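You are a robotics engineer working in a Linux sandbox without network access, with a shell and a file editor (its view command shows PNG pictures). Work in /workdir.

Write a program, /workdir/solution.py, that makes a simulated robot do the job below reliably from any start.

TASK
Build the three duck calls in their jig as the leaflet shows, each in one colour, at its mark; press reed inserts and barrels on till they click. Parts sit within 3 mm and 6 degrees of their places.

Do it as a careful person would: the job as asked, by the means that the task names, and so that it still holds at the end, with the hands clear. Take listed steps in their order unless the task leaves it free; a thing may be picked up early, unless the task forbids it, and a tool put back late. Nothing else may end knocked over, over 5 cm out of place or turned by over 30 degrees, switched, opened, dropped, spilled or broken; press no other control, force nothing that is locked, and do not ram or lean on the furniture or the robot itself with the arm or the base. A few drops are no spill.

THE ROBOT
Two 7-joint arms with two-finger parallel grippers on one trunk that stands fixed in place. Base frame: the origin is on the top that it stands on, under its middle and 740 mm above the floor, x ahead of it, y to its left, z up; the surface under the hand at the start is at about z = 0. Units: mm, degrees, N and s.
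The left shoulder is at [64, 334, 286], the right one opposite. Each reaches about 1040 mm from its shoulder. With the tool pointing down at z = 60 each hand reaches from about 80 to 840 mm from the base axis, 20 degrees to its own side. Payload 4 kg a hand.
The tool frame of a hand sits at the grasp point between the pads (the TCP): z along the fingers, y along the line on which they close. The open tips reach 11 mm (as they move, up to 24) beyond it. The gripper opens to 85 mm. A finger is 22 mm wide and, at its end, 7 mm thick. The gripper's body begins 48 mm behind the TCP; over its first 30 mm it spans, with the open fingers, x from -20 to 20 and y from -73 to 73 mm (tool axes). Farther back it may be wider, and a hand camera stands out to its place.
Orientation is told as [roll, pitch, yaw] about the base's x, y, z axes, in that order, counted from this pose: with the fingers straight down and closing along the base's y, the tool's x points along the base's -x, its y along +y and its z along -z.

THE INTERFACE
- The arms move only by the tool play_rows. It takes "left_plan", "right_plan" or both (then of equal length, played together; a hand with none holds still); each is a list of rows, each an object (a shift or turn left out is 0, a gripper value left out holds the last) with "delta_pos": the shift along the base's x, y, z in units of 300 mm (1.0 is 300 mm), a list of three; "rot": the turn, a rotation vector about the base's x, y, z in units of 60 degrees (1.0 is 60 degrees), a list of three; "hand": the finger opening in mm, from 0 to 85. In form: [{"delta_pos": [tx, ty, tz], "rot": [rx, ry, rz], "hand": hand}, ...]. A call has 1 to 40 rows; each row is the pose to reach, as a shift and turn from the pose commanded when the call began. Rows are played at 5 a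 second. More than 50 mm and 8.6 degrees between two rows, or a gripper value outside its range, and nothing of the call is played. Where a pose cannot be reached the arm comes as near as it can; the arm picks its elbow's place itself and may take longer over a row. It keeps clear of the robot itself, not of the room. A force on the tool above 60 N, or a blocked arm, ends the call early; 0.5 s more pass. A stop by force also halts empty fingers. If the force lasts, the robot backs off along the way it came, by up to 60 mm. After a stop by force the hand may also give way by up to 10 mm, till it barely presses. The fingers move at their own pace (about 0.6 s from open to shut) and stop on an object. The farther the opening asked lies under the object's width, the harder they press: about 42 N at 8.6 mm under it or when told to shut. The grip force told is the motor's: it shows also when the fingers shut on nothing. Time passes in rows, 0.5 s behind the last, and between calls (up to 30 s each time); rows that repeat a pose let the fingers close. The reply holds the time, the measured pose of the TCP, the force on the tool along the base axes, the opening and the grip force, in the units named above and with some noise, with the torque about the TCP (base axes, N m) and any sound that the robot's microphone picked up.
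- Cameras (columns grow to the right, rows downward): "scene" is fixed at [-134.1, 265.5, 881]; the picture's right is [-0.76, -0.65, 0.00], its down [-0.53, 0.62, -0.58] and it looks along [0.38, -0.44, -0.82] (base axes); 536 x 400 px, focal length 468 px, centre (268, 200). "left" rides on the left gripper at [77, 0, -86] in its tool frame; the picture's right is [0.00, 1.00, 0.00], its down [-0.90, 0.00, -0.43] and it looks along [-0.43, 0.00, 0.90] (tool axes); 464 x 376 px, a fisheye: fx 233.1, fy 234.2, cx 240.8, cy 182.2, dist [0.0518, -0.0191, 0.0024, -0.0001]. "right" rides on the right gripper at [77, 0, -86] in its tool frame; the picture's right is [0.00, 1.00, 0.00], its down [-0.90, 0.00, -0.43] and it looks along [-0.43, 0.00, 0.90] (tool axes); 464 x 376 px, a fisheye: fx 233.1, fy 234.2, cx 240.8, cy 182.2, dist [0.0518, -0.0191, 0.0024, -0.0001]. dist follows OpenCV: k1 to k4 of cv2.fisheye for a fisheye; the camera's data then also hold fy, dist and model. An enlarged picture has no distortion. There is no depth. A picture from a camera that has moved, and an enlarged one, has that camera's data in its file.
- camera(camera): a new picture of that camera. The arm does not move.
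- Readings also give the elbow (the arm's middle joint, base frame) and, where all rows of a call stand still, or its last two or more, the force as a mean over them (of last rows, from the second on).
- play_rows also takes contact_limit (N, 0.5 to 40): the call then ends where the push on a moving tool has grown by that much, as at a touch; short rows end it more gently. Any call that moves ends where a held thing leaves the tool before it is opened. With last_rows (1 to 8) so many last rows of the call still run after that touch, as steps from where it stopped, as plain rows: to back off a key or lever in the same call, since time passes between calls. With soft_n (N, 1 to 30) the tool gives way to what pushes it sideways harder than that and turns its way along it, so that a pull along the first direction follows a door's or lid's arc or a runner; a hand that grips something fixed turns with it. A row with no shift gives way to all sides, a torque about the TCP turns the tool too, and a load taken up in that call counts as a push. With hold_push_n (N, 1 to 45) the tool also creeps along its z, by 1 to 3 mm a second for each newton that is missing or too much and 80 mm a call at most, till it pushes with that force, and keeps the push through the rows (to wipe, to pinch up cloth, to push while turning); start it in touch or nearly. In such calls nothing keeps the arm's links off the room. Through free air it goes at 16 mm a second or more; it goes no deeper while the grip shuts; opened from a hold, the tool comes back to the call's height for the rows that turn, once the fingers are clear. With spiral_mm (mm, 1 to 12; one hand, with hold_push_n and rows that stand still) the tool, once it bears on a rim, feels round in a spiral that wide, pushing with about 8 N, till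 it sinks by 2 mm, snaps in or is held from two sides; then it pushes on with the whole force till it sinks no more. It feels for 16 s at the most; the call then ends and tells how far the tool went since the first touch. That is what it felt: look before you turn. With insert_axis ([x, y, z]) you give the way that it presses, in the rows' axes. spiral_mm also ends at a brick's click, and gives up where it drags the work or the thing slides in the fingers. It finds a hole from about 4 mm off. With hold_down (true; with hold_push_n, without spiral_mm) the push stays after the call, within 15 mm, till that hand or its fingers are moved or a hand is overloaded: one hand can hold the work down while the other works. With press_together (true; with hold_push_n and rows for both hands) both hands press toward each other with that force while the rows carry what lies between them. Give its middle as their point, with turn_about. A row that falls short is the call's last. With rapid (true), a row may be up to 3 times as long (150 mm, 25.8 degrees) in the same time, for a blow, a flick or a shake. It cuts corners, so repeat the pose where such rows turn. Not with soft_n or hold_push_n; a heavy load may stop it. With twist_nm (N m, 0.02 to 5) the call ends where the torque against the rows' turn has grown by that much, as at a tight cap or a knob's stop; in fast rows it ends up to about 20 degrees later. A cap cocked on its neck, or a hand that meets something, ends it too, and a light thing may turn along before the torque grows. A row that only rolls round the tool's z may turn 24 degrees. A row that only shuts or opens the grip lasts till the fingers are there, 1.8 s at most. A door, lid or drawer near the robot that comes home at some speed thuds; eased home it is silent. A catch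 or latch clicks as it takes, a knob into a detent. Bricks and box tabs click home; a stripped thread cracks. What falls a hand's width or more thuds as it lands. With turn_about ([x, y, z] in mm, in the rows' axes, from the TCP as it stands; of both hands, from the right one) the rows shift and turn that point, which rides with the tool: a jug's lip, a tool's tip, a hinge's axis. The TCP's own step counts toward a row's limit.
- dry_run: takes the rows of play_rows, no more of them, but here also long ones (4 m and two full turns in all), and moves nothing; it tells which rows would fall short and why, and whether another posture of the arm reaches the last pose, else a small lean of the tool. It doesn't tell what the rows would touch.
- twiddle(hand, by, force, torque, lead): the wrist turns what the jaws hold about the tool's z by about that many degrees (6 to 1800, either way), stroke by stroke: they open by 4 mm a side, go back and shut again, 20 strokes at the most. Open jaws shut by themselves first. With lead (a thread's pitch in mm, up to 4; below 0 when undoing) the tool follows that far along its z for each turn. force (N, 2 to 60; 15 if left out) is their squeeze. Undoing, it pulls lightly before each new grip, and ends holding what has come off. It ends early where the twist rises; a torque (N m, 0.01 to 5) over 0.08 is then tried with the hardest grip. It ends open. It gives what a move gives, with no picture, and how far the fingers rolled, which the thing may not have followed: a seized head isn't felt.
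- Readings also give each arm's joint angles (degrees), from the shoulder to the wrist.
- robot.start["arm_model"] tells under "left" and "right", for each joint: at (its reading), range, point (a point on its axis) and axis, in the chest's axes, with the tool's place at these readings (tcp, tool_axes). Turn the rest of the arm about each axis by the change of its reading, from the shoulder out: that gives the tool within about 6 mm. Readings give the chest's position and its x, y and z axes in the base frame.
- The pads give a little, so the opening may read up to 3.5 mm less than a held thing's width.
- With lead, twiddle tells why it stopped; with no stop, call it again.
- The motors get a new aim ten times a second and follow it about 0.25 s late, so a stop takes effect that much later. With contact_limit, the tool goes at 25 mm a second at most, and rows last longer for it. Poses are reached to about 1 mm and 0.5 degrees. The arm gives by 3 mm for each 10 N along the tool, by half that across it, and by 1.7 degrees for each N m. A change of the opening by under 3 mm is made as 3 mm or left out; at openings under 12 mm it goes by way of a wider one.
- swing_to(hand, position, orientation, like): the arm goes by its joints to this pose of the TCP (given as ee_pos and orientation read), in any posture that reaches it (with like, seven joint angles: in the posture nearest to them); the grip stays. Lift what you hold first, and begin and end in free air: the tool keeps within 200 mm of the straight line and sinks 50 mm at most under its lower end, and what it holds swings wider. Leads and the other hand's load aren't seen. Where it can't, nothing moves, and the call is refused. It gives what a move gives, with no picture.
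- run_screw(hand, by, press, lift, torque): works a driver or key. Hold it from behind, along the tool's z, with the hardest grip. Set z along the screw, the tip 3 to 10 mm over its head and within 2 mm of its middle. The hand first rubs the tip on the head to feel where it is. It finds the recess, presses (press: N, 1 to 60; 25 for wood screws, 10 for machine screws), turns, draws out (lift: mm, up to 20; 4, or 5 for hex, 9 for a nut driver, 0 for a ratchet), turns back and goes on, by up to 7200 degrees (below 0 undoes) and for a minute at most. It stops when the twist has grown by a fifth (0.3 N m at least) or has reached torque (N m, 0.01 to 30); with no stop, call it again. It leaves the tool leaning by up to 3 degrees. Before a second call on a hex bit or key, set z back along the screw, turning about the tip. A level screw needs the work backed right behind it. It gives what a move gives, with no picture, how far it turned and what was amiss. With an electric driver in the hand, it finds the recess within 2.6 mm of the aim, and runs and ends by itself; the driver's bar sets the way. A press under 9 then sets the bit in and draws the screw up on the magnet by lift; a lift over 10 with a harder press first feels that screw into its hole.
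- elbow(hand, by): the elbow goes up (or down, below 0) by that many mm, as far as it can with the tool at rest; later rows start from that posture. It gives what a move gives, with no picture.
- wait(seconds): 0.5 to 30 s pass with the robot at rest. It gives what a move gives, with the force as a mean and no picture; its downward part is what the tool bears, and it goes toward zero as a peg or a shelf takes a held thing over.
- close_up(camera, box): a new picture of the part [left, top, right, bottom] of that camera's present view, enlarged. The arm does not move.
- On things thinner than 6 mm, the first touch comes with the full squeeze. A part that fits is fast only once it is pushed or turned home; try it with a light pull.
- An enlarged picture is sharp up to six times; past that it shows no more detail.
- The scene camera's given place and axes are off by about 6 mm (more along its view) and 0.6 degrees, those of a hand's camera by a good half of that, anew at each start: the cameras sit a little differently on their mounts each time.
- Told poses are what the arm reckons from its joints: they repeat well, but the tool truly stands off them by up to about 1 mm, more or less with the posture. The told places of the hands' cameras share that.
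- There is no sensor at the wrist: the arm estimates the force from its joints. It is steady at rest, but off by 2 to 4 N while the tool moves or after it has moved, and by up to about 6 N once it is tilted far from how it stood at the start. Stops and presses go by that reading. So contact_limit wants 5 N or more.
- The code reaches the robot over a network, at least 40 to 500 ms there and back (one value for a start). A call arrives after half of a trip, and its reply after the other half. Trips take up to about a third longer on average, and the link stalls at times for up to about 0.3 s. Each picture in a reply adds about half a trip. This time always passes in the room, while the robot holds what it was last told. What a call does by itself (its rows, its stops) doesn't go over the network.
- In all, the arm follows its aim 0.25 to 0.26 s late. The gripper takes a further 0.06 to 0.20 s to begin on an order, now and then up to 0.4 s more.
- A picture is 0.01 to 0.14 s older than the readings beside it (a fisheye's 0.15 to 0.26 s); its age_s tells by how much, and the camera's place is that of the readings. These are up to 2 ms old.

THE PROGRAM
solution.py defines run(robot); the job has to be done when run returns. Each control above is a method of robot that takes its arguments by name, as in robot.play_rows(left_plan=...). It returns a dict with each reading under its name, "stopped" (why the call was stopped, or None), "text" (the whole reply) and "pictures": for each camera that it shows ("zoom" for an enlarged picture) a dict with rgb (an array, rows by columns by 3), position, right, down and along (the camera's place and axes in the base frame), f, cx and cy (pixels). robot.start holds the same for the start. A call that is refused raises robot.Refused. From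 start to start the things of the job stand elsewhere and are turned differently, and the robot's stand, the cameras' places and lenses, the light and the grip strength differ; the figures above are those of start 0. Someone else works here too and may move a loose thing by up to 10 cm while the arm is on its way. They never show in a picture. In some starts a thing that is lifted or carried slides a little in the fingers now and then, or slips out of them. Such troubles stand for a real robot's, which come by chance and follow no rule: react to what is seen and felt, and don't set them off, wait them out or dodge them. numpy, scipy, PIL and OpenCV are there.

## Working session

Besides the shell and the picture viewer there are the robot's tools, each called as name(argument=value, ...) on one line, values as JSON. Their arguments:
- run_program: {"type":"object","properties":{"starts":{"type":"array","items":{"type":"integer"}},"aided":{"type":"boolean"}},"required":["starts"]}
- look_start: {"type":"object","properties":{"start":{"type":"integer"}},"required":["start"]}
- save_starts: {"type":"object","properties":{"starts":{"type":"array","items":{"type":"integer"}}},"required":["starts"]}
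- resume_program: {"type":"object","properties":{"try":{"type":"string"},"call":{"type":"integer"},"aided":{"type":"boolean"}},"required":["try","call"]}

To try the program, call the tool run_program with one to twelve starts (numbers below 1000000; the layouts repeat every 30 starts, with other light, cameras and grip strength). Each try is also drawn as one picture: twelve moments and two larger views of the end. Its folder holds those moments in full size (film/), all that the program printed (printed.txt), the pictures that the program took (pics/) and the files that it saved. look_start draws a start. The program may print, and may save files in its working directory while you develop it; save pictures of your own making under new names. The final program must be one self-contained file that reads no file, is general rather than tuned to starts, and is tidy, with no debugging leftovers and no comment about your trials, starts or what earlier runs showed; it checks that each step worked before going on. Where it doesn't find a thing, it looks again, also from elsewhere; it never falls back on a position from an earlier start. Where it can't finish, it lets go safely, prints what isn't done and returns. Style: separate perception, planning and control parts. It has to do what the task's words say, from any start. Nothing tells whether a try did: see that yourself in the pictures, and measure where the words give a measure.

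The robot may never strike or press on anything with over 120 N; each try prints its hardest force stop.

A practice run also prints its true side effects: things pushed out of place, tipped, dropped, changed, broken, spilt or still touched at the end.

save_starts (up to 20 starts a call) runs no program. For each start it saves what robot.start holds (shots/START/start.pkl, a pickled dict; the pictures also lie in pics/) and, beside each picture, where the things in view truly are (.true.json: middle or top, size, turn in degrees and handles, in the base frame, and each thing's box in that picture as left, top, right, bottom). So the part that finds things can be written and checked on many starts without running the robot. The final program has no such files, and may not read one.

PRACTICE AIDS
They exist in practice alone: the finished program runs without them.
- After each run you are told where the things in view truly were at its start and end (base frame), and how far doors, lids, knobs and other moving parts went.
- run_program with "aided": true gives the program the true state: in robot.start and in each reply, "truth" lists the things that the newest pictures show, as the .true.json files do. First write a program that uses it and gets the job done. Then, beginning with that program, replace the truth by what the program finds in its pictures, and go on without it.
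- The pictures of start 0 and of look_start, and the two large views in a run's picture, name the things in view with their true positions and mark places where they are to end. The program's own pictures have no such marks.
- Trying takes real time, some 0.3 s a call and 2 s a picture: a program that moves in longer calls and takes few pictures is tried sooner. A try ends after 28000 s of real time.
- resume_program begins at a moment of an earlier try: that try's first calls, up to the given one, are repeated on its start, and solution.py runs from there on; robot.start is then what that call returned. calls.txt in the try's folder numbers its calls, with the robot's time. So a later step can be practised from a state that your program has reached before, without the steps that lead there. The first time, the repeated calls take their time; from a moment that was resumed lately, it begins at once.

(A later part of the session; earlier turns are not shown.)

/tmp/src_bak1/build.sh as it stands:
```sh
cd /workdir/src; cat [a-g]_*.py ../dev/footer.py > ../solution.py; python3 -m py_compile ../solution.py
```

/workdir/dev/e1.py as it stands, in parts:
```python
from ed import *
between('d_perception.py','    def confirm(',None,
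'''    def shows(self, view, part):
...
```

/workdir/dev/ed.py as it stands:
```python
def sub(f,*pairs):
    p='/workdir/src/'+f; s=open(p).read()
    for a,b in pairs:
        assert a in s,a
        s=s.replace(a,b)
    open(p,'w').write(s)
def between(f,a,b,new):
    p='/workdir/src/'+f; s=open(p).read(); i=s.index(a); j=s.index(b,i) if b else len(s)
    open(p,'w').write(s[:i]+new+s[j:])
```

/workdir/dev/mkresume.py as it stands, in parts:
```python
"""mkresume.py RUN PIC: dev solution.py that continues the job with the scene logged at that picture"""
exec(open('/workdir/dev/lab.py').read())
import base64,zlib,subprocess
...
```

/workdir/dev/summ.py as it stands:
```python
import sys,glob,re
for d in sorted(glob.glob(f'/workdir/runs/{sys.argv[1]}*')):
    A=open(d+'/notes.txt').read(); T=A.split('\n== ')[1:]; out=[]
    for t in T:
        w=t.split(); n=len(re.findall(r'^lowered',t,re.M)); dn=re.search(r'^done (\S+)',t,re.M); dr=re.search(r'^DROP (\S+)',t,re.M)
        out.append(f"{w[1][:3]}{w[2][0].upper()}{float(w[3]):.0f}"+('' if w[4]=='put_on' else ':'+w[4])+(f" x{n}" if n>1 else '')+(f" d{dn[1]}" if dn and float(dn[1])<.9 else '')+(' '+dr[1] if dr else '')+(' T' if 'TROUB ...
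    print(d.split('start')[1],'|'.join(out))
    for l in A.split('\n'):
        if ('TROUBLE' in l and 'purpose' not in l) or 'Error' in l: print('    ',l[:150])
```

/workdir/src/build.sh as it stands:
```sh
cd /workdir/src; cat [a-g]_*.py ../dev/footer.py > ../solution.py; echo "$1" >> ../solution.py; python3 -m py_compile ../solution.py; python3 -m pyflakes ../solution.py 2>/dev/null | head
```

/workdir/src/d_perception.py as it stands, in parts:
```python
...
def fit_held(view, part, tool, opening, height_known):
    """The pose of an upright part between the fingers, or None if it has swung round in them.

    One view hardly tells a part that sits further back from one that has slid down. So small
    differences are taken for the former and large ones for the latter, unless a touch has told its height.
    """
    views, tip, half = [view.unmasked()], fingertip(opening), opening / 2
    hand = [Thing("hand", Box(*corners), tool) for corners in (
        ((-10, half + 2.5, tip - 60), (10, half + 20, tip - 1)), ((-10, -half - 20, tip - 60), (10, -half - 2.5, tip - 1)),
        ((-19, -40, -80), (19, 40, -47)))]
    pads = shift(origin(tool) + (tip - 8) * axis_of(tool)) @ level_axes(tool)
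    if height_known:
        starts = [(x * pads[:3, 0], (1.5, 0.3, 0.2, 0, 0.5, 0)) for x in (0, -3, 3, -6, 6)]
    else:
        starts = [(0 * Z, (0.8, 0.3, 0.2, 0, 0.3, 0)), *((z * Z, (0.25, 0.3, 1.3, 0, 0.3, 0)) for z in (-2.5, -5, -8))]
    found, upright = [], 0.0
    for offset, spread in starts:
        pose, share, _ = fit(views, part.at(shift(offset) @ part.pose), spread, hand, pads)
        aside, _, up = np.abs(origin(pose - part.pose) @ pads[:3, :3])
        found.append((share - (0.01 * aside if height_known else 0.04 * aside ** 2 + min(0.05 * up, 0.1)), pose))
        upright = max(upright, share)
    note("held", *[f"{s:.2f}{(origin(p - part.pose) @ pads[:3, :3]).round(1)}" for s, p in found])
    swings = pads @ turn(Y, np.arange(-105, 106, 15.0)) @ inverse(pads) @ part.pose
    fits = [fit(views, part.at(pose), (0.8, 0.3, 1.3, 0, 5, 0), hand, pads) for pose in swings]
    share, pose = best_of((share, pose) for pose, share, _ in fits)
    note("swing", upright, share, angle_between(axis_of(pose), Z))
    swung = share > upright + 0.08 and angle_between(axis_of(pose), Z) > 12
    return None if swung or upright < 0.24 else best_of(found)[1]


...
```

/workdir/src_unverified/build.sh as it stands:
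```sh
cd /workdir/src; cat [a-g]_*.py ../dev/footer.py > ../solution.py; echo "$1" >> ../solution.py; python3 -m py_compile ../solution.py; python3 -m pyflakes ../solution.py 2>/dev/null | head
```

```bash
cd /workdir; grep -E "^(==|roll|set down|swing|TROUBLE|stopped|examine)" runs/033_start73/notes.txt | cut -c1-210; cat /tmp/o2.txt /tmp/o3.txt
```

```text
== orange barrel right 8.51 stroke [-48.     0.   163.34] [-48.     0.   163.34]
roll [-0.06 -0.5  -2.09] [-0.2  0.9  1.7]
rolled [30.74 -9.7  -1.79] [1.3 0.4 3.9]
examine orange barrel [0.8  0.43 0.4  0.38] [1.37 0.71 0.61 1.37 0.72 0.67] 1.4 (array([ 123.95, -393.84,   15.62]), array([-0.3 , -0.95, -0.03]), array([ 0.01,  0.03, -1.  ]))
== orange barrel right 3.83 stroke [-48.     0.   162.68] [-48.     0.   162.68]
roll [ 0.32 -0.72 -2.19] [0.3 1.9 3.8]
rolled [30.52 -9.32 -1.59] [ 0.5 -0.8  5.5]
examine orange barrel [0.83 0.48 0.47 0.45] [1.45 0.73 0.65 1.48 0.7  0.96] 1.48 (array([ 144.32, -399.66,   15.87]), array([-0.31, -0.95, -0.03]), array([ 0.01,  0.03, -1.  ]))
== orange barrel right 7.44 put_on [  -0.    57.  -108.3] [ -0.   -35.    -0.06]
swing 0.69 0.73 0.34
== green barrel left 8.26 put_on [ -0.    37.   153.54] [   0.    -55.   -150.06]
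swing 0.59 0.68 0.6
== white barrel right 5.48 put_on [ -0.    27.   122.71] [  0.   -65.   119.94]
swing 0.63 0.71 3.08
2 [a-3 h-176] layL13>R2 [a55 h167] strL-3>layL11>R1 [a-101 h75] R11 [a-107 h111] layR17>R2 [a-65 h-127] layR17>R2 [a107 h108]  **FAIL brass band[  45. -272.    7.]0** [a-56 h-151] layR14>staL1>preR1 [a95 h137] layL18>staR3>preL1 [a74 h-129] strL1>layL11>staR4>preL0 59s
3 [a87 h-106] strL6>R10 [a92 h145] layL11>R2 [a-42 h-59] R6 [a93 h-34]  **FAIL brass band[  61. -269.    7.]0** [a18 h179]  **FAIL brass band[ 123. -315.    7.]0** [a-28 h36] layR17>R1 [a-83 h30] strR7>staR12>preL1 [a87 h-115]  **FAIL green insert[  67. -273.    8.]-28** [a59 h-79]  **FAIL white insert[  94. -284.    8.]-20** 24s
5 [a103 h10] strL-7>layL9>L3 [a-42 h35] R10 [a40 h18] L2 [a-27 h-105]  **FAIL brass band[ 122. -364.    7.]0** [a-69 h-37] layR17>R1 [a-45 h-93] strL9>strL7>strL4>strL2>strL1>R9 [a-76 h124] strR9>layR15>staL3>preR1 [a30 h134] strL2>layR15>staL3>preL0 [a63 h-83]  **FAIL white insert[  89. -285.    8.]-20** 47s
6 [a94 h48] L7 [a-83 h131] layR13>R1 [a50 h4] L3 [a-15 h-160]  **FAIL brass band[ 124. -350.    7.]0** [a-21 h4] layR17>R1 [a91 h-43]  **FAIL brass band[  63. -271.    7.]0** [a66 h-69]  **FAIL orange insert[  90. -277.    8.]-3** [a-74 h138] layR15>staL2>preR1 [a-33 h61] strL7>staR13>preR0 20s
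2 [a73 h173] layR6>L2 [a-82 h-100] strL8>strL6>layL14>R1 [a70 h103] strR11>strR8>strR6>strR4>layR11>L3 [a-35 h-132]  **FAIL brass band[ 52. -37.   7.]0** [a-7 h-142]  **FAIL brass band[66. -8. 16.]-149** [a-83 h-18]  **FAIL brass band[  8. -62.   7.]0** [a-94 h-3] layL13>staL7>preL1 [a45 h138] strL8>layR10>staR3>preL0 [a16 h-168] layR16>staL3>preL0 [a72 h-125] layR14>R2 [a-43 h-33] strL2>layL11>R3 [a-63 h-84]  **FAIL white barrel[ 31. -59.  16.]-147** 124s
3 [a98 h-49] strR8>strR5>strR4>strR3>strR8>layR11>L2 [a-70 h-107] strL10>strL7>strL5>strL3>layR14>R2 [a-37 h69]  **FAIL white bell[ 54. -41.  16.]32** [a-6 h111]  **FAIL brass band[64. -6.  7.]0** [a80 h146]  **FAIL brass band[11. 63.  7.]0** [a-94 h174]  **FAIL brass band[ -4. -54.  16.]80** [a59 h6] strR-8>layR9>staR3>preL0 [a7 h-70]  **FAIL green insert[61.  7.  8.]-63** [a32 h-47] strR2>staL3>preL0 [a42 h93]  **FAIL orange barrel[49. 43. 16.]135** [a-92 h-94] strL12>strL10>strL7>strL2>layL8>R1 [a-16 h126] strL12>strL7>layL13>R4 190s
5 [a-105 h86] strL11>strL8>strL6>L8 [a30 h-40]  **FAIL green bell[72. 41. 16.]-10** [a-92 h144] layL10>R1 [a75 h88]  **FAIL brass band[17. 62. 16.]163** [a24 h-143]  **FAIL brass band[57. 25.  7.]0** [a16 h-175]  **FAIL brass band[63. 18.  7.]0** [a-52 h165] layL17>staR4>preR0 [a-88 h-49] strL8>layL16>staL7>preL1 [a-51 h43] strL1>staL3>preL0 [a-62 h133] layL15>R4 [a8 h-99]  **FAIL green barrel[65. 10. 16.]-91** [a-23 h130] strL8>layL12>R4 46s
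6 [a102 h-109]  **FAIL orange bell[-14.  63.  16.]-7** [a-75 h138] strL8>layL8>R1 [a-24 h-10] L11 [a7 h154]  **FAIL brass band[62.  8. 16.]161** [a64 h-37]  **FAIL brass band[29. 59.  7.]0** [a-52 h79]  **FAIL brass band[ 40. -51.  16.]27** [a38 h162] layR15>staL2>preR1 [a-49 h141] layL17>staR5>preR0 [a21 h108]  **FAIL white insert[56. 22.  8.]129** [a-55 h-174] layL10>R3 [a35 h18] strR9>strR5>layR10>L3 [a96 h-34] strR4>layR8>L1 66s
```

```bash
cd /workdir; sh src/build.sh; tail -2 solution.py | cut -c1-100
```

```text
    pickle.dump((dict(robot.start), LOG), open('log.pkl', 'wb'))
```

run_program(starts=[75,60,61,62,63,64,65,66,67,68])

```text
start 75: the program ran to its end; ended at 1966 s after 986 calls; force stops 0; side effects: none; picture: runs/034_start75/film.png
truly, at the start (base frame, mm): orange call bell middle [236.0, -30.0, 37.0], turned 58.0 degrees; brass band middle [266.0, 103.0, 7.0], turned 180.0 degrees; green call bell middle [484.0, -92.0, 37.0], turned -36.0 degrees; brass band middle [387.0, -270.0, 7.0], turned 65.0 degrees; white call bell middle [93.0, 236.0, 37.0], turned -130.0 degrees; brass band middle [250.0, -147.0, 7.0], turned -104.0 degrees; orange reed insert middle [441.0, 173.0, 39.0], turned -96.0 degrees; orange call barrel middle [488.0, -203.0, 16.0], turned -104.0 degrees; green reed insert middle [446.0, 220.0, 39.0], turned -96.0 degrees; green call barrel middle [163.0, -71.0, 16.0], turned 74.0 degrees; white reed insert middle [451.0, 268.0, 39.0], turned -96.0 degrees; white call barrel middle [433.0, -437.0, 16.0], turned 123.0 degrees; duck call set leaflet middle [634.0, -14.0, 133.0], turned -89.0 degrees; reed block middle [446.0, 220.0, 10.0], turned -96.0 degrees
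truly, at the end (base frame, mm): orange call bell middle [358.0, 71.0, 45.0], turned 58.0 degrees; brass band middle [358.0, 71.0, 63.0], turned 180.0 degrees; green call bell middle [357.0, -14.0, 45.0], turned -36.0 degrees; brass band middle [359.0, -101.0, 63.0], turned 59.0 degrees; white call bell middle [359.0, -101.0, 45.0], turned -131.0 degrees; brass band middle [357.0, -14.0, 63.0], turned -110.0 degrees; orange reed insert middle [358.0, 71.0, 95.0], turned -90.0 degrees; orange call barrel middle [358.0, 71.0, 105.0], turned -180.0 degrees; green reed insert middle [357.0, -14.0, 95.0], turned -90.0 degrees; green call barrel middle [357.0, -14.0, 105.0], turned 18.0 degrees; white reed insert middle [359.0, -101.0, 95.0], turned -91.0 degrees; white call barrel middle [358.0, -101.0, 105.0], turned 179.0 degrees
green call: the left hand ended 170 mm short: stopped in row 5 (left hand): the held thing left the tool; the commanded pose is now the measured one
green call: the right hand ended 176 mm short: stopped in row 12 (right hand): the held thing left the tool; the commanded pose is now the measured one
green call: the right hand ended 195 mm short: stopped in row 20 (right hand): the held thing left the tool; the commanded pose is now the measured one

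start 60: the program ran to its end; ended at 1371 s after 772 calls; force stops 0; side effects: none; picture: runs/034_start60/film.png
truly, at the start (base frame, mm): orange call bell middle [394.0, 133.0, 37.0], turned -175.0 degrees; brass band middle [351.0, -440.0, 7.0], turned 71.0 degrees; green call bell middle [289.0, -55.0, 37.0], turned -111.0 degrees; brass band middle [407.0, -283.0, 7.0], turned 12.0 degrees; white call bell middle [252.0, 248.0, 37.0], turned 63.0 degrees; brass band middle [174.0, -183.0, 7.0], turned -117.0 degrees; orange reed insert middle [462.0, 67.0, 39.0], turned -95.0 degrees; orange call barrel middle [182.0, -281.0, 16.0], turned -69.0 degrees; green reed insert middle [466.0, 115.0, 39.0], turned -95.0 degrees; green call barrel middle [216.0, -407.0, 16.0], turned -87.0 degrees; white reed insert middle [470.0, 163.0, 39.0], turned -95.0 degrees; white call barrel middle [158.0, -46.0, 16.0], turned 30.0 degrees; duck call set leaflet middle [617.0, -88.0, 133.0], turned -88.0 degrees; reed block middle [466.0, 115.0, 10.0], turned -95.0 degrees
truly, at the end (base frame, mm): orange call bell middle [358.0, -31.0, 45.0], turned -175.0 degrees; brass band middle [358.0, -201.0, 63.0], turned 64.0 degrees; green call bell middle [358.0, -115.0, 45.0], turned -111.0 degrees; brass band middle [358.0, -115.0, 63.0], turned 70.0 degrees; white call bell middle [358.0, -201.0, 45.0], turned 60.0 degrees; brass band middle [358.0, -31.0, 63.0], turned -117.0 degrees; orange reed insert middle [358.0, -31.0, 95.0], turned -90.0 degrees; orange call barrel middle [358.0, -31.0, 105.0], turned 138.0 degrees; green reed insert middle [358.0, -115.0, 95.0], turned -90.0 degrees; green call barrel middle [358.0, -115.0, 105.0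], turned -61.0 degrees; white reed insert middle [358.0, -201.0, 95.0], turned -90.0 degrees; white call barrel middle [358.0, -201.0, 105.0], turned -180.0 degrees
green call: the left hand ended 175 mm short: stopped in row 5 (left hand): the held thing left the tool; the commanded pose is now the measured one

start 61: the program ran to its end; ended at 1356 s after 695 calls; force stops 0; side effects: none; picture: runs/034_start61/film.png
truly, at the start (base frame, mm): orange call bell middle [346.0, 249.0, 37.0], turned -67.0 degrees; brass band middle [369.0, -484.0, 7.0], turned 30.0 degrees; green call bell middle [93.0, 166.0, 37.0], turned 180.0 degrees; brass band middle [512.0, -337.0, 7.0], turned 89.0 degrees; white call bell middle [177.0, -120.0, 37.0], turned -1.0 degrees; brass band middle [285.0, -433.0, 7.0], turned 63.0 degrees; orange reed insert middle [312.0, 66.0, 39.0], turned -61.0 degrees; orange call barrel middle [61.0, -477.0, 16.0], turned 85.0 degrees; green reed insert middle [289.0, 108.0, 39.0], turned -61.0 degrees; green call barrel middle [415.0, -204.0, 16.0], turned 70.0 degrees; white reed insert middle [266.0, 150.0, 39.0], turned -61.0 degrees; white call barrel middle [367.0, -145.0, 16.0], turned -103.0 degrees; duck call set leaflet middle [577.0, -61.0, 133.0], turned -93.0 degrees; reed block middle [289.0, 108.0, 10.0], turned -61.0 degrees
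truly, at the end (base frame, mm): orange call bell middle [309.0, -79.0, 45.0], turned -67.0 degrees; brass band middle [308.0, -251.0, 63.0], turned 22.0 degrees; green call bell middle [308.0, -165.0, 45.0], turned 180.0 degrees; brass band middle [309.0, -79.0, 63.0], turned 88.0 degrees; white call bell middle [308.0, -251.0, 45.0], turned -2.0 degrees; brass band middle [309.0, -165.0, 63.0], turned 62.0 degrees; orange reed insert middle [309.0, -79.0, 95.0], turned -90.0 degrees; orange call barrel middle [309.0, -79.0, 105.0], turned 74.0 degrees; green reed insert middle [308.0, -165.0, 95.0], turned -91.0 degrees; green call barrel middle [308.0, -165.0, 105.0], turned 180.0 degrees; white reed insert middle [308.0, -251.0, 95.0], turned -91.0 degrees; white call barrel middle [308.0, -251.0, 105.0], turned -78.0 degrees

start 62: the program ran to its end; ended at 1874 s after 1006 calls; force stops 0; side effects: none; picture: runs/034_start62/film.png
truly, at the start (base frame, mm): orange call bell middle [225.0, 161.0, 37.0], turned 54.0 degrees; brass band middle [381.0, -145.0, 7.0], turned -44.0 degrees; green call bell middle [272.0, -63.0, 37.0], turned -178.0 degrees; brass band middle [425.0, -207.0, 7.0], turned 0.0 degrees; white call bell middle [489.0, 94.0, 37.0], turned -109.0 degrees; brass band middle [103.0, -235.0, 7.0], turned 124.0 degrees; orange reed insert middle [484.0, 314.0, 39.0], turned -84.0 degrees; orange call barrel middle [478.0, -309.0, 16.0], turned -115.0 degrees; green reed insert middle [480.0, 362.0, 39.0], turned -84.0 degrees; green call barrel middle [492.0, 39.0, 16.0], turned -4.0 degrees; white reed insert middle [475.0, 409.0, 39.0], turned -84.0 degrees; white call barrel middle [376.0, -318.0, 16.0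], turned -78.0 degrees; reed block middle [480.0, 362.0, 10.0], turned -84.0 degrees; duck call set leaflet middle [659.0, 85.0, 133.0], turned -90.0 degrees
truly, at the end (base frame, mm): orange call bell middle [359.0, 170.0, 45.0], turned 54.0 degrees; brass band middle [359.0, 171.0, 63.0], turned -44.0 degrees; green call bell middle [358.0, 85.0, 45.0], turned -177.0 degrees; brass band middle [358.0, 85.0, 63.0], turned 14.0 degrees; white call bell middle [358.0, 0.0, 45.0], turned -109.0 degrees; brass band middle [358.0, 0.0, 63.0], turned 129.0 degrees; orange reed insert middle [359.0, 170.0, 95.0], turned -90.0 degrees; orange call barrel middle [358.0, 171.0, 105.0], turned 179.0 degrees; green reed insert middle [358.0, 85.0, 95.0], turned -91.0 degrees; green call barrel middle [358.0, 85.0, 105.0], turned 164.0 degrees; white reed insert middle [358.0, 0.0, 95.0], turned -90.0 degrees; white call barrel middle [358.0, 0.0, 105.0], turned 168.0 degrees
orange call: the brass band isn't where it was
white call: the right hand ended 327 mm short: stopped in row 4 (right hand): the held thing left the tool; the commanded pose is now the measured one
white call: the right hand ended 269 mm short: stopped in row 10 (right hand): the held thing left the tool; the commanded pose is now the measured one

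start 63: the program ran to its end; ended at 1132 s after 588 calls; force stops 0; side effects: none; picture: runs/034_start63/film.png
truly, at the start (base frame, mm): orange call bell middle [452.0, 101.0, 37.0], turned 103.0 degrees; brass band middle [355.0, -195.0, 7.0], turned -92.0 degrees; green call bell middle [368.0, 422.0, 37.0], turned 46.0 degrees; brass band middle [217.0, -31.0, 7.0], turned 116.0 degrees; white call bell middle [194.0, 246.0, 37.0], turned 1.0 degrees; brass band middle [196.0, -350.0, 7.0], turned -81.0 degrees; orange reed insert middle [342.0, 198.0, 39.0], turned -88.0 degrees; orange call barrel middle [367.0, -295.0, 16.0], turned 85.0 degrees; green reed insert middle [340.0, 246.0, 39.0], turned -88.0 degrees; green call barrel middle [448.0, -135.0, 16.0], turned -172.0 degrees; white reed insert middle [338.0, 294.0, 39.0], turned -88.0 degrees; white call barrel middle [171.0, -209.0, 16.0], turned 16.0 degrees; duck call set leaflet middle [660.0, -40.0, 133.0], turned -91.0 degrees; reed block middle [340.0, 246.0, 10.0], turned -88.0 degrees
truly, at the end (base frame, mm): orange call bell middle [359.0, 71.0, 45.0], turned 104.0 degrees; brass band middle [359.0, -15.0, 63.0], turned -92.0 degrees; green call bell middle [358.0, -16.0, 45.0], turned 45.0 degrees; brass band middle [359.0, 71.0, 63.0], turned 116.0 degrees; white call bell middle [358.0, -100.0, 45.0], turned 1.0 degrees; brass band middle [357.0, -101.0, 63.0], turned -73.0 degrees; orange reed insert middle [359.0, 71.0, 95.0], turned -90.0 degrees; orange call barrel middle [359.0, 71.0, 105.0], turned 59.0 degrees; green reed insert middle [358.0, -16.0, 95.0], turned -91.0 degrees; green call barrel middle [358.0, -16.0, 105.0], turned -151.0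 degrees; white reed insert middle [358.0, -100.0, 95.0], turned -90.0 degrees; white call barrel middle [358.0, -100.0, 105.0], turned 180.0 degrees

start 64: the program ran to its end; ended at 1120 s after 628 calls; force stops 0; side effects: none; picture: runs/034_start64/film.png
truly, at the start (base frame, mm): orange call bell middle [126.0, 180.0, 37.0], turned -2.0 degrees; brass band middle [499.0, -34.0, 7.0], turned -80.0 degrees; green call bell middle [324.0, 313.0, 37.0], turned -63.0 degrees; brass band middle [268.0, -302.0, 7.0], turned 70.0 degrees; white call bell middle [480.0, 33.0, 37.0], turned 73.0 degrees; brass band middle [156.0, -280.0, 7.0], turned -166.0 degrees; orange reed insert middle [493.0, 218.0, 39.0], turned -102.0 degrees; orange call barrel middle [137.0, 26.0, 16.0], turned -14.0 degrees; green reed insert middle [502.0, 265.0, 39.0], turned -102.0 degrees; green call barrel middle [278.0, -198.0, 16.0], turned -114.0 degrees; white reed insert middle [512.0, 312.0, 39.0], turned -102.0 degrees; white call barrel middle [455.0, -168.0, 16.0], turned 66.0 degrees; reed block middle [502.0, 265.0, 10.0], turned -102.0 degrees; duck call set leaflet middle [661.0, 31.0, 133.0], turned -90.0 degrees
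truly, at the end (base frame, mm): orange call bell middle [358.0, 120.0, 45.0], turned -2.0 degrees; brass band middle [358.0, 121.0, 63.0], turned -79.0 degrees; green call bell middle [358.0, 35.0, 45.0], turned -65.0 degrees; brass band middle [358.0, 35.0, 63.0], turned 71.0 degrees; white call bell middle [358.0, -50.0, 45.0], turned 74.0 degrees; brass band middle [359.0, -50.0, 63.0], turned -165.0 degrees; orange reed insert middle [358.0, 120.0, 95.0], turned -89.0 degrees; orange call barrel middle [358.0, 120.0, 105.0], turned -180.0 degrees; green reed insert middle [358.0, 35.0, 95.0], turned -90.0 degrees; green call barrel middle [358.0, 35.0, 105.0], turned -169.0 degrees; white reed insert middle [358.0, -50.0, 95.0], turned -89.0 degrees; white call barrel middle [358.0, -51.0, 105.0], turned -150.0 degrees

start 65: the program ran to its end; ended at 1225 s after 729 calls; force stops 0; side effects: none; picture: runs/034_start65/film.png
truly, at the start (base frame, mm): orange call bell middle [189.0, 133.0, 37.0], turned 0.0 degrees; brass band middle [281.0, -134.0, 7.0], turned 82.0 degrees; green call bell middle [74.0, 72.0, 37.0], turned -12.0 degrees; brass band middle [417.0, 21.0, 7.0], turned 76.0 degrees; white call bell middle [153.0, 32.0, 37.0], turned -80.0 degrees; brass band middle [309.0, -280.0, 7.0], turned 158.0 degrees; orange reed insert middle [415.0, 166.0, 39.0], turned -90.0 degrees; orange call barrel middle [168.0, -144.0, 16.0], turned 56.0 degrees; green reed insert middle [415.0, 214.0, 39.0], turned -90.0 degrees; green call barrel middle [231.0, 38.0, 16.0], turned -108.0 degrees; white reed insert middle [414.0, 262.0, 39.0], turned -90.0 degrees; white call barrel middle [211.0, -402.0, 16.0], turned -84.0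 degrees; duck call set leaflet middle [578.0, 36.0, 133.0], turned -93.0 degrees; reed block middle [415.0, 214.0, 10.0], turned -90.0 degrees
truly, at the end (base frame, mm): orange call bell middle [309.0, 120.0, 45.0], turned 0.0 degrees; brass band middle [309.0, 34.0, 63.0], turned 81.0 degrees; green call bell middle [309.0, 35.0, 45.0], turned -14.0 degrees; brass band middle [309.0, 120.0, 63.0], turned 75.0 degrees; white call bell middle [307.0, -50.0, 45.0], turned -80.0 degrees; brass band middle [307.0, -50.0, 63.0], turned 158.0 degrees; orange reed insert middle [309.0, 120.0, 95.0], turned -90.0 degrees; orange call barrel middle [309.0, 120.0, 105.0], turned 5.0 degrees; green reed insert middle [309.0, 35.0, 95.0], turned -90.0 degrees; green call barrel middle [308.0, 35.0, 105.0], turned 57.0 degrees; white reed insert middle [307.0, -50.0, 95.0], turned -90.0 degrees; white call barrel middle [307.0, -50.0, 105.0], turned -180.0 degrees
orange call: the left hand ended 313 mm short: stopped in row 6 (left hand): the held thing left the tool; the commanded pose is now the measured one

start 66: the program ran to its end; ended at 1147 s after 633 calls; force stops 0; side effects: none; picture: runs/034_start66/film.png
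truly, at the start (base frame, mm): orange call bell middle [444.0, 264.0, 37.0], turned 19.0 degrees; brass band middle [268.0, -233.0, 7.0], turned 180.0 degrees; green call bell middle [393.0, 186.0, 37.0], turned 27.0 degrees; brass band middle [428.0, -332.0, 7.0], turned 146.0 degrees; white call bell middle [227.0, 223.0, 37.0], turned -48.0 degrees; brass band middle [135.0, -187.0, 7.0], turned 178.0 degrees; orange reed insert middle [237.0, 320.0, 39.0], turned -116.0 degrees; orange call barrel middle [451.0, 35.0, 16.0], turned 63.0 degrees; green reed insert middle [258.0, 363.0, 39.0], turned -116.0 degrees; green call barrel middle [164.0, -56.0, 16.0], turned 88.0 degrees; white reed insert middle [279.0, 406.0, 39.0], turned -116.0 degrees; white call barrel middle [136.0, 136.0, 16.0], turned -57.0 degrees; duck call set leaflet middle [607.0, 27.0, 133.0], turned -93.0 degrees; reed block middle [258.0, 363.0, 10.0], turned -116.0 degrees
truly, at the end (base frame, mm): orange call bell middle [308.0, 170.0, 45.0], turned 19.0 degrees; green call bell middle [308.0, 85.0, 45.0], turned 26.0 degrees; brass band middle [308.0, 0.0, 63.0], turned 145.0 degrees; white call bell middle [308.0, 0.0, 45.0], turned -48.0 degrees; orange reed insert middle [308.0, 170.0, 95.0], turned -90.0 degrees; orange call barrel middle [308.0, 170.0, 105.0], turned 60.0 degrees; green reed insert middle [308.0, 85.0, 95.0], turned -91.0 degrees; green call barrel middle [307.0, 85.0, 105.0], turned -109.0 degrees; white reed insert middle [308.0, 0.0, 95.0], turned -90.0 degrees; white call barrel middle [308.0, 0.0, 105.0], turned -60.0 degrees

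start 67: the program ran to its end; ended at 2231 s after 1065 calls; force stops 0; side effects: none; picture: runs/034_start67/film.png
truly, at the start (base frame, mm): orange call bell middle [378.0, 264.0, 37.0], turned -165.0 degrees; brass band middle [136.0, 140.0, 7.0], turned 7.0 degrees; green call bell middle [183.0, 503.0, 37.0], turned -132.0 degrees; brass band middle [401.0, 71.0, 7.0], turned 134.0 degrees; white call bell middle [276.0, 388.0, 37.0], turned 54.0 degrees; brass band middle [434.0, -252.0, 7.0], turned 66.0 degrees; orange reed insert middle [370.0, 347.0, 39.0], turned -94.0 degrees; orange call barrel middle [328.0, -140.0, 16.0], turned 115.0 degrees; green reed insert middle [373.0, 395.0, 39.0], turned -94.0 degrees; green call barrel middle [44.0, -191.0, 16.0], turned 110.0 degrees; white reed insert middle [376.0, 443.0, 39.0], turned -94.0 degrees; white call barrel middle [122.0, -47.0, 16.0], turned 92.0 degrees; reed block middle [373.0, 395.0, 10.0], turned -94.0 degrees; duck call set leaflet middle [586.0, 119.0, 133.0], turned -91.0 degrees
truly, at the end (base frame, mm): orange call bell middle [309.0, 219.0, 45.0], turned -166.0 degrees; brass band middle [309.0, 136.0, 63.0], turned 9.0 degrees; green call bell middle [308.0, 136.0, 45.0], turned -131.0 degrees; brass band middle [309.0, 219.0, 63.0], turned 134.0 degrees; white call bell middle [307.0, 49.0, 45.0], turned 42.0 degrees; brass band middle [308.0, 50.0, 63.0], turned 66.0 degrees; orange reed insert middle [309.0, 219.0, 95.0], turned -90.0 degrees; orange call barrel middle [309.0, 219.0, 105.0], turned 60.0 degrees; green reed insert middle [308.0, 136.0, 95.0], turned -89.0 degrees; green call barrel middle [308.0, 135.0, 105.0], turned 124.0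 degrees; white reed insert middle [307.0, 49.0, 95.0], turned -90.0 degrees; white call barrel middle [307.0, 49.0, 105.0], turned -72.0 degrees
white call: the white bell isn't between the fingers
green call: the left hand ended 361 mm short: stopped in row 2 (left hand): the held thing left the tool; the commanded pose is now the measured one
green call: the left hand ended 2 mm short: stopped in row 3 (left hand): the held thing left the tool; the commanded pose is now the measured one

start 68: the program ran to its end; ended at 1739 s after 892 calls; force stops 0; side effects: none; picture: runs/034_start68/film.png
truly, at the start (base frame, mm): orange call bell middle [148.0, 285.0, 37.0], turned -43.0 degrees; brass band middle [451.0, -55.0, 7.0], turned 61.0 degrees; green call bell middle [522.0, -19.0, 37.0], turned 101.0 degrees; brass band middle [270.0, -143.0, 7.0], turned 162.0 degrees; white call bell middle [269.0, 79.0, 37.0], turned -66.0 degrees; brass band middle [155.0, -173.0, 7.0], turned 108.0 degrees; orange reed insert middle [332.0, 183.0, 39.0], turned -116.0 degrees; orange call barrel middle [319.0, -248.0, 16.0], turned -64.0 degrees; green reed insert middle [353.0, 226.0, 39.0], turned -116.0 degrees; green call barrel middle [224.0, -57.0, 16.0], turned -178.0 degrees; white reed insert middle [374.0, 270.0, 39.0], turned -116.0 degrees; white call barrel middle [492.0, -261.0, 16.0], turned 72.0 degrees; duck call set leaflet middle [659.0, -88.0, 133.0], turned -90.0 degrees; reed block middle [353.0, 226.0, 10.0], turned -116.0 degrees
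truly, at the end (base frame, mm): orange call bell middle [357.0, 21.0, 45.0], turned -43.0 degrees; brass band middle [357.0, 21.0, 63.0], turned 72.0 degrees; green call bell middle [357.0, -65.0, 45.0], turned 102.0 degrees; brass band middle [357.0, -66.0, 63.0], turned 154.0 degrees; white call bell middle [359.0, -151.0, 45.0], turned -86.0 degrees; brass band middle [359.0, -151.0, 63.0], turned 115.0 degrees; orange reed insert middle [357.0, 21.0, 95.0], turned -89.0 degrees; orange call barrel middle [357.0, 21.0, 105.0], turned 180.0 degrees; green reed insert middle [357.0, -65.0, 95.0], turned -91.0 degrees; green call barrel middle [357.0, -65.0, 105.0], turned 169.0 degrees; white reed insert middle [359.0, -151.0, 95.0], turned -90.0 degrees; white call barrel middle [358.0, -151.0, 105.0], turned 179.0 degrees
white call: the right hand ended 247 mm short: stopped in row 4 (right hand): the held thing left the tool; the commanded pose is now the measured one
green call: the brass band isn't between the fingers
```

```bash
cd /workdir; python3 dev/summ.py 034 | grep -v "held thing" | cut -c1-260; grep -A1 "verify brass" runs/034_start66/notes.txt | tr '\n' ' '; echo; grep -h "^swing" runs/034*/notes.txt | sort -k2 -n | head -6; grep -h "^swing" runs/034*/notes.txt | awk '$4>9' ; grep -h -E "^(stopped short|set down)" runs/034*/notes.txt; python3 - <<'EOF'
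import cv2
im=cv2.imread('/workdir/runs/034_start66/film.png'); cv2.imwrite('/workdir/view/a.png',im[600:])
EOF
```

```text
60 belL0|belL0|belR2|banL1|banL3 T|banR3|banR3|insL4|insL4|insL2|barL7:lay_down|barR4|barR12|barL2
61 belR1|belR2|belL0|banR2|banL5|banR3|insR4|insR5|insR5|barR11:lay_down|barL2|barL3|barL-0:stroke|barL6:lay_down|barR2
62 belR0|belL0|belL0|banR2 T|banR2|banR2|banL5|insL4|insL4|insL2|barR2|barR2:lay_down|barR2|barR3 T|barR4 T|barR8:lay_down|barR2
     TROUBLE 476.9 the brass band isn't where it was
63 belL0|belL3|belR0|banL1|banL2|banL3|insR4|insR4|insR5|barL2|barL9|barL2
64 belR0|belR2|belL0|banR2|banL2|banL4|insL4|insL4|insL2|barR1|barL4:lay_down|barR2|barL1
65 belR0|belR1|belR0|banR1|banL2|banL2|insR4|insL4|insL2|barL3 T|barL4|barR-6:stroke|barL11|barR6
66 belR2|belL0|belR0|banL3|banL3|banR2|insR6|insL10|insL8|barL5|barR9:lay_down|barL3|barR4
67 belR2|belL6|belR4 T|belL0|banR2|banR1|banR1|insL6|insL6|insL4|barL4|barL-2:stroke|barL-1:stroke|barL4:lay_down T|barL3:lay_down T|barL4:lay_down|barR1|barL5:lay_down|barR2
     TROUBLE 457.0 the white bell isn't between the fingers
68 belR4|belL0|belR0 T|belL8|banR1|banL1 T|banL2|banL2|insR4|insR4|insL5|barR2|barL3:lay_down|barL2|barL2
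     TROUBLE 807.6 the brass band isn't between the fingers
75 belL0|belR0|belR4|banR1|banL1 T|banL1|banL3|insL4|insL4|insL2|barR2|barR13 T|barR5:lay_down T|barR9:lay_down|barR4|barL5 d0.88
verify brass band 1.12 home? [ 0.61 -0.04 -0.02] 1.01 0.0 verify brass band 1.33 home? [0.09 0.46 0.03] 0.83 0.0 verify brass band 1.45 home? [ 0.34 -0.19 -0.06] 0.78 0.0 
swing 0.36 0.46 2.87
swing 0.41 0.7 0.72
swing 0.42 0.43 0.44
swing 0.44 0.49 31.14
swing 0.44 0.53 1.79
swing 0.46 0.54 5.46
swing 0.44 0.49 31.14
set down [-0.34  0.11  0.4 ] [2.  0.1 0.3]
set down [ 0.17 -0.26 -0.3 ] [0.1 0.  1.1]
set down [0.14 0.06 0.1 ] [-1.6  0.3  2.3]
set down [ 1.11  0.29 -0.  ] [ 1.4 -0.9  0.9]
set down [ 0.2   0.28 -0.3 ] [-2.3 -1.2 -0.3]
set down [ 0.17 -0.96 -0.3 ] [-1.8 -1.4  6.6]
set down [ 0.43 -0.26 -0.1 ] [-0.4  0.7  0.9]
set down [-0.05  0.03 -3.24] [-0.6  0.7  3.9]
set down [ 0.31 -0.52 -0.6 ] [-1.8  0.2  4.9]
set down [ 0.44 -0.74 -0.3 ] [-2.1  1.5  6.6]
set down [-0.52  0.38 -0.1 ] [-0.8 -1.2  1. ]
```

View /workdir/view/a.png

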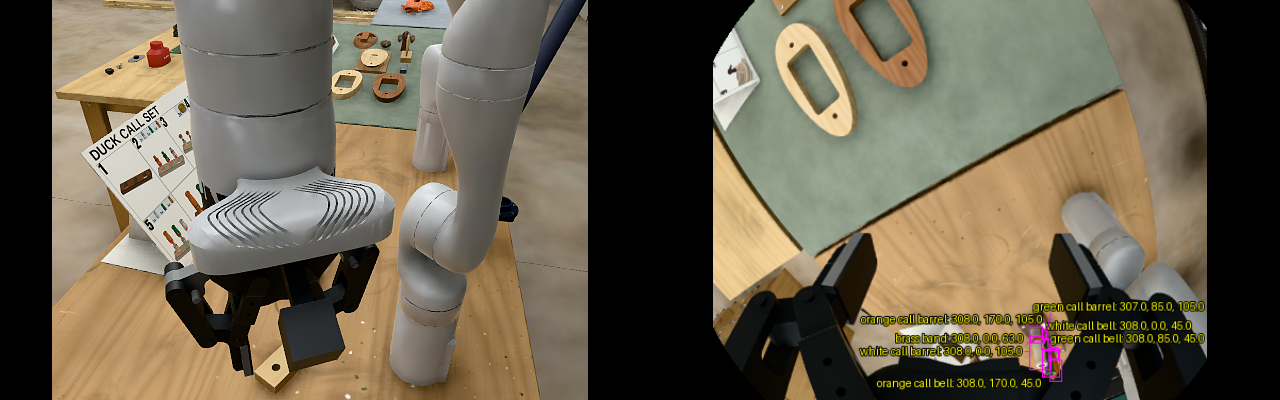

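```bash
cd /workdir; cat > dev/last.py <<'EOF'
import sys,glob,cv2,numpy as np
rows=[]
for d in sys.argv[1:]:
    f=sorted(glob.glob(f'/workdir/runs/{d}/pics/*zoom*.png'),key=lambda p:int(p.split('/')[-1].split('_')[0]))[-12:]
    rows.append(np.hstack([cv2.resize(cv2.imread(p),(250,250),interpolation=cv2.INTER_AREA) for p in f[3:6]+f[9:12]]))
cv2.imwrite('/workdir/view/a.png',np.vstack(rows))
EOF
ls runs/034_start66/pics | tail -3; python3 dev/last.py 034_start66
```

```text
679_zoom.png
680_zoom.json
680_zoom.png
```

View /workdir/view/a.png

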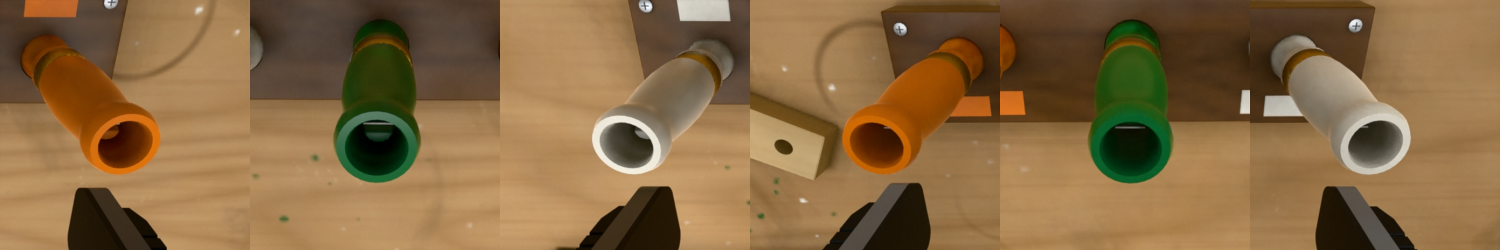

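```bash
cd /workdir; python3 - <<'EOF'
import sys; sys.path.insert(0,'/workdir/dev')
from ed import *
sub('d_perception.py',('share > upright + 0.08 and','share > upright + 0.1 and'))
EOF
sh src/build.sh
```

```text
(no output)
```

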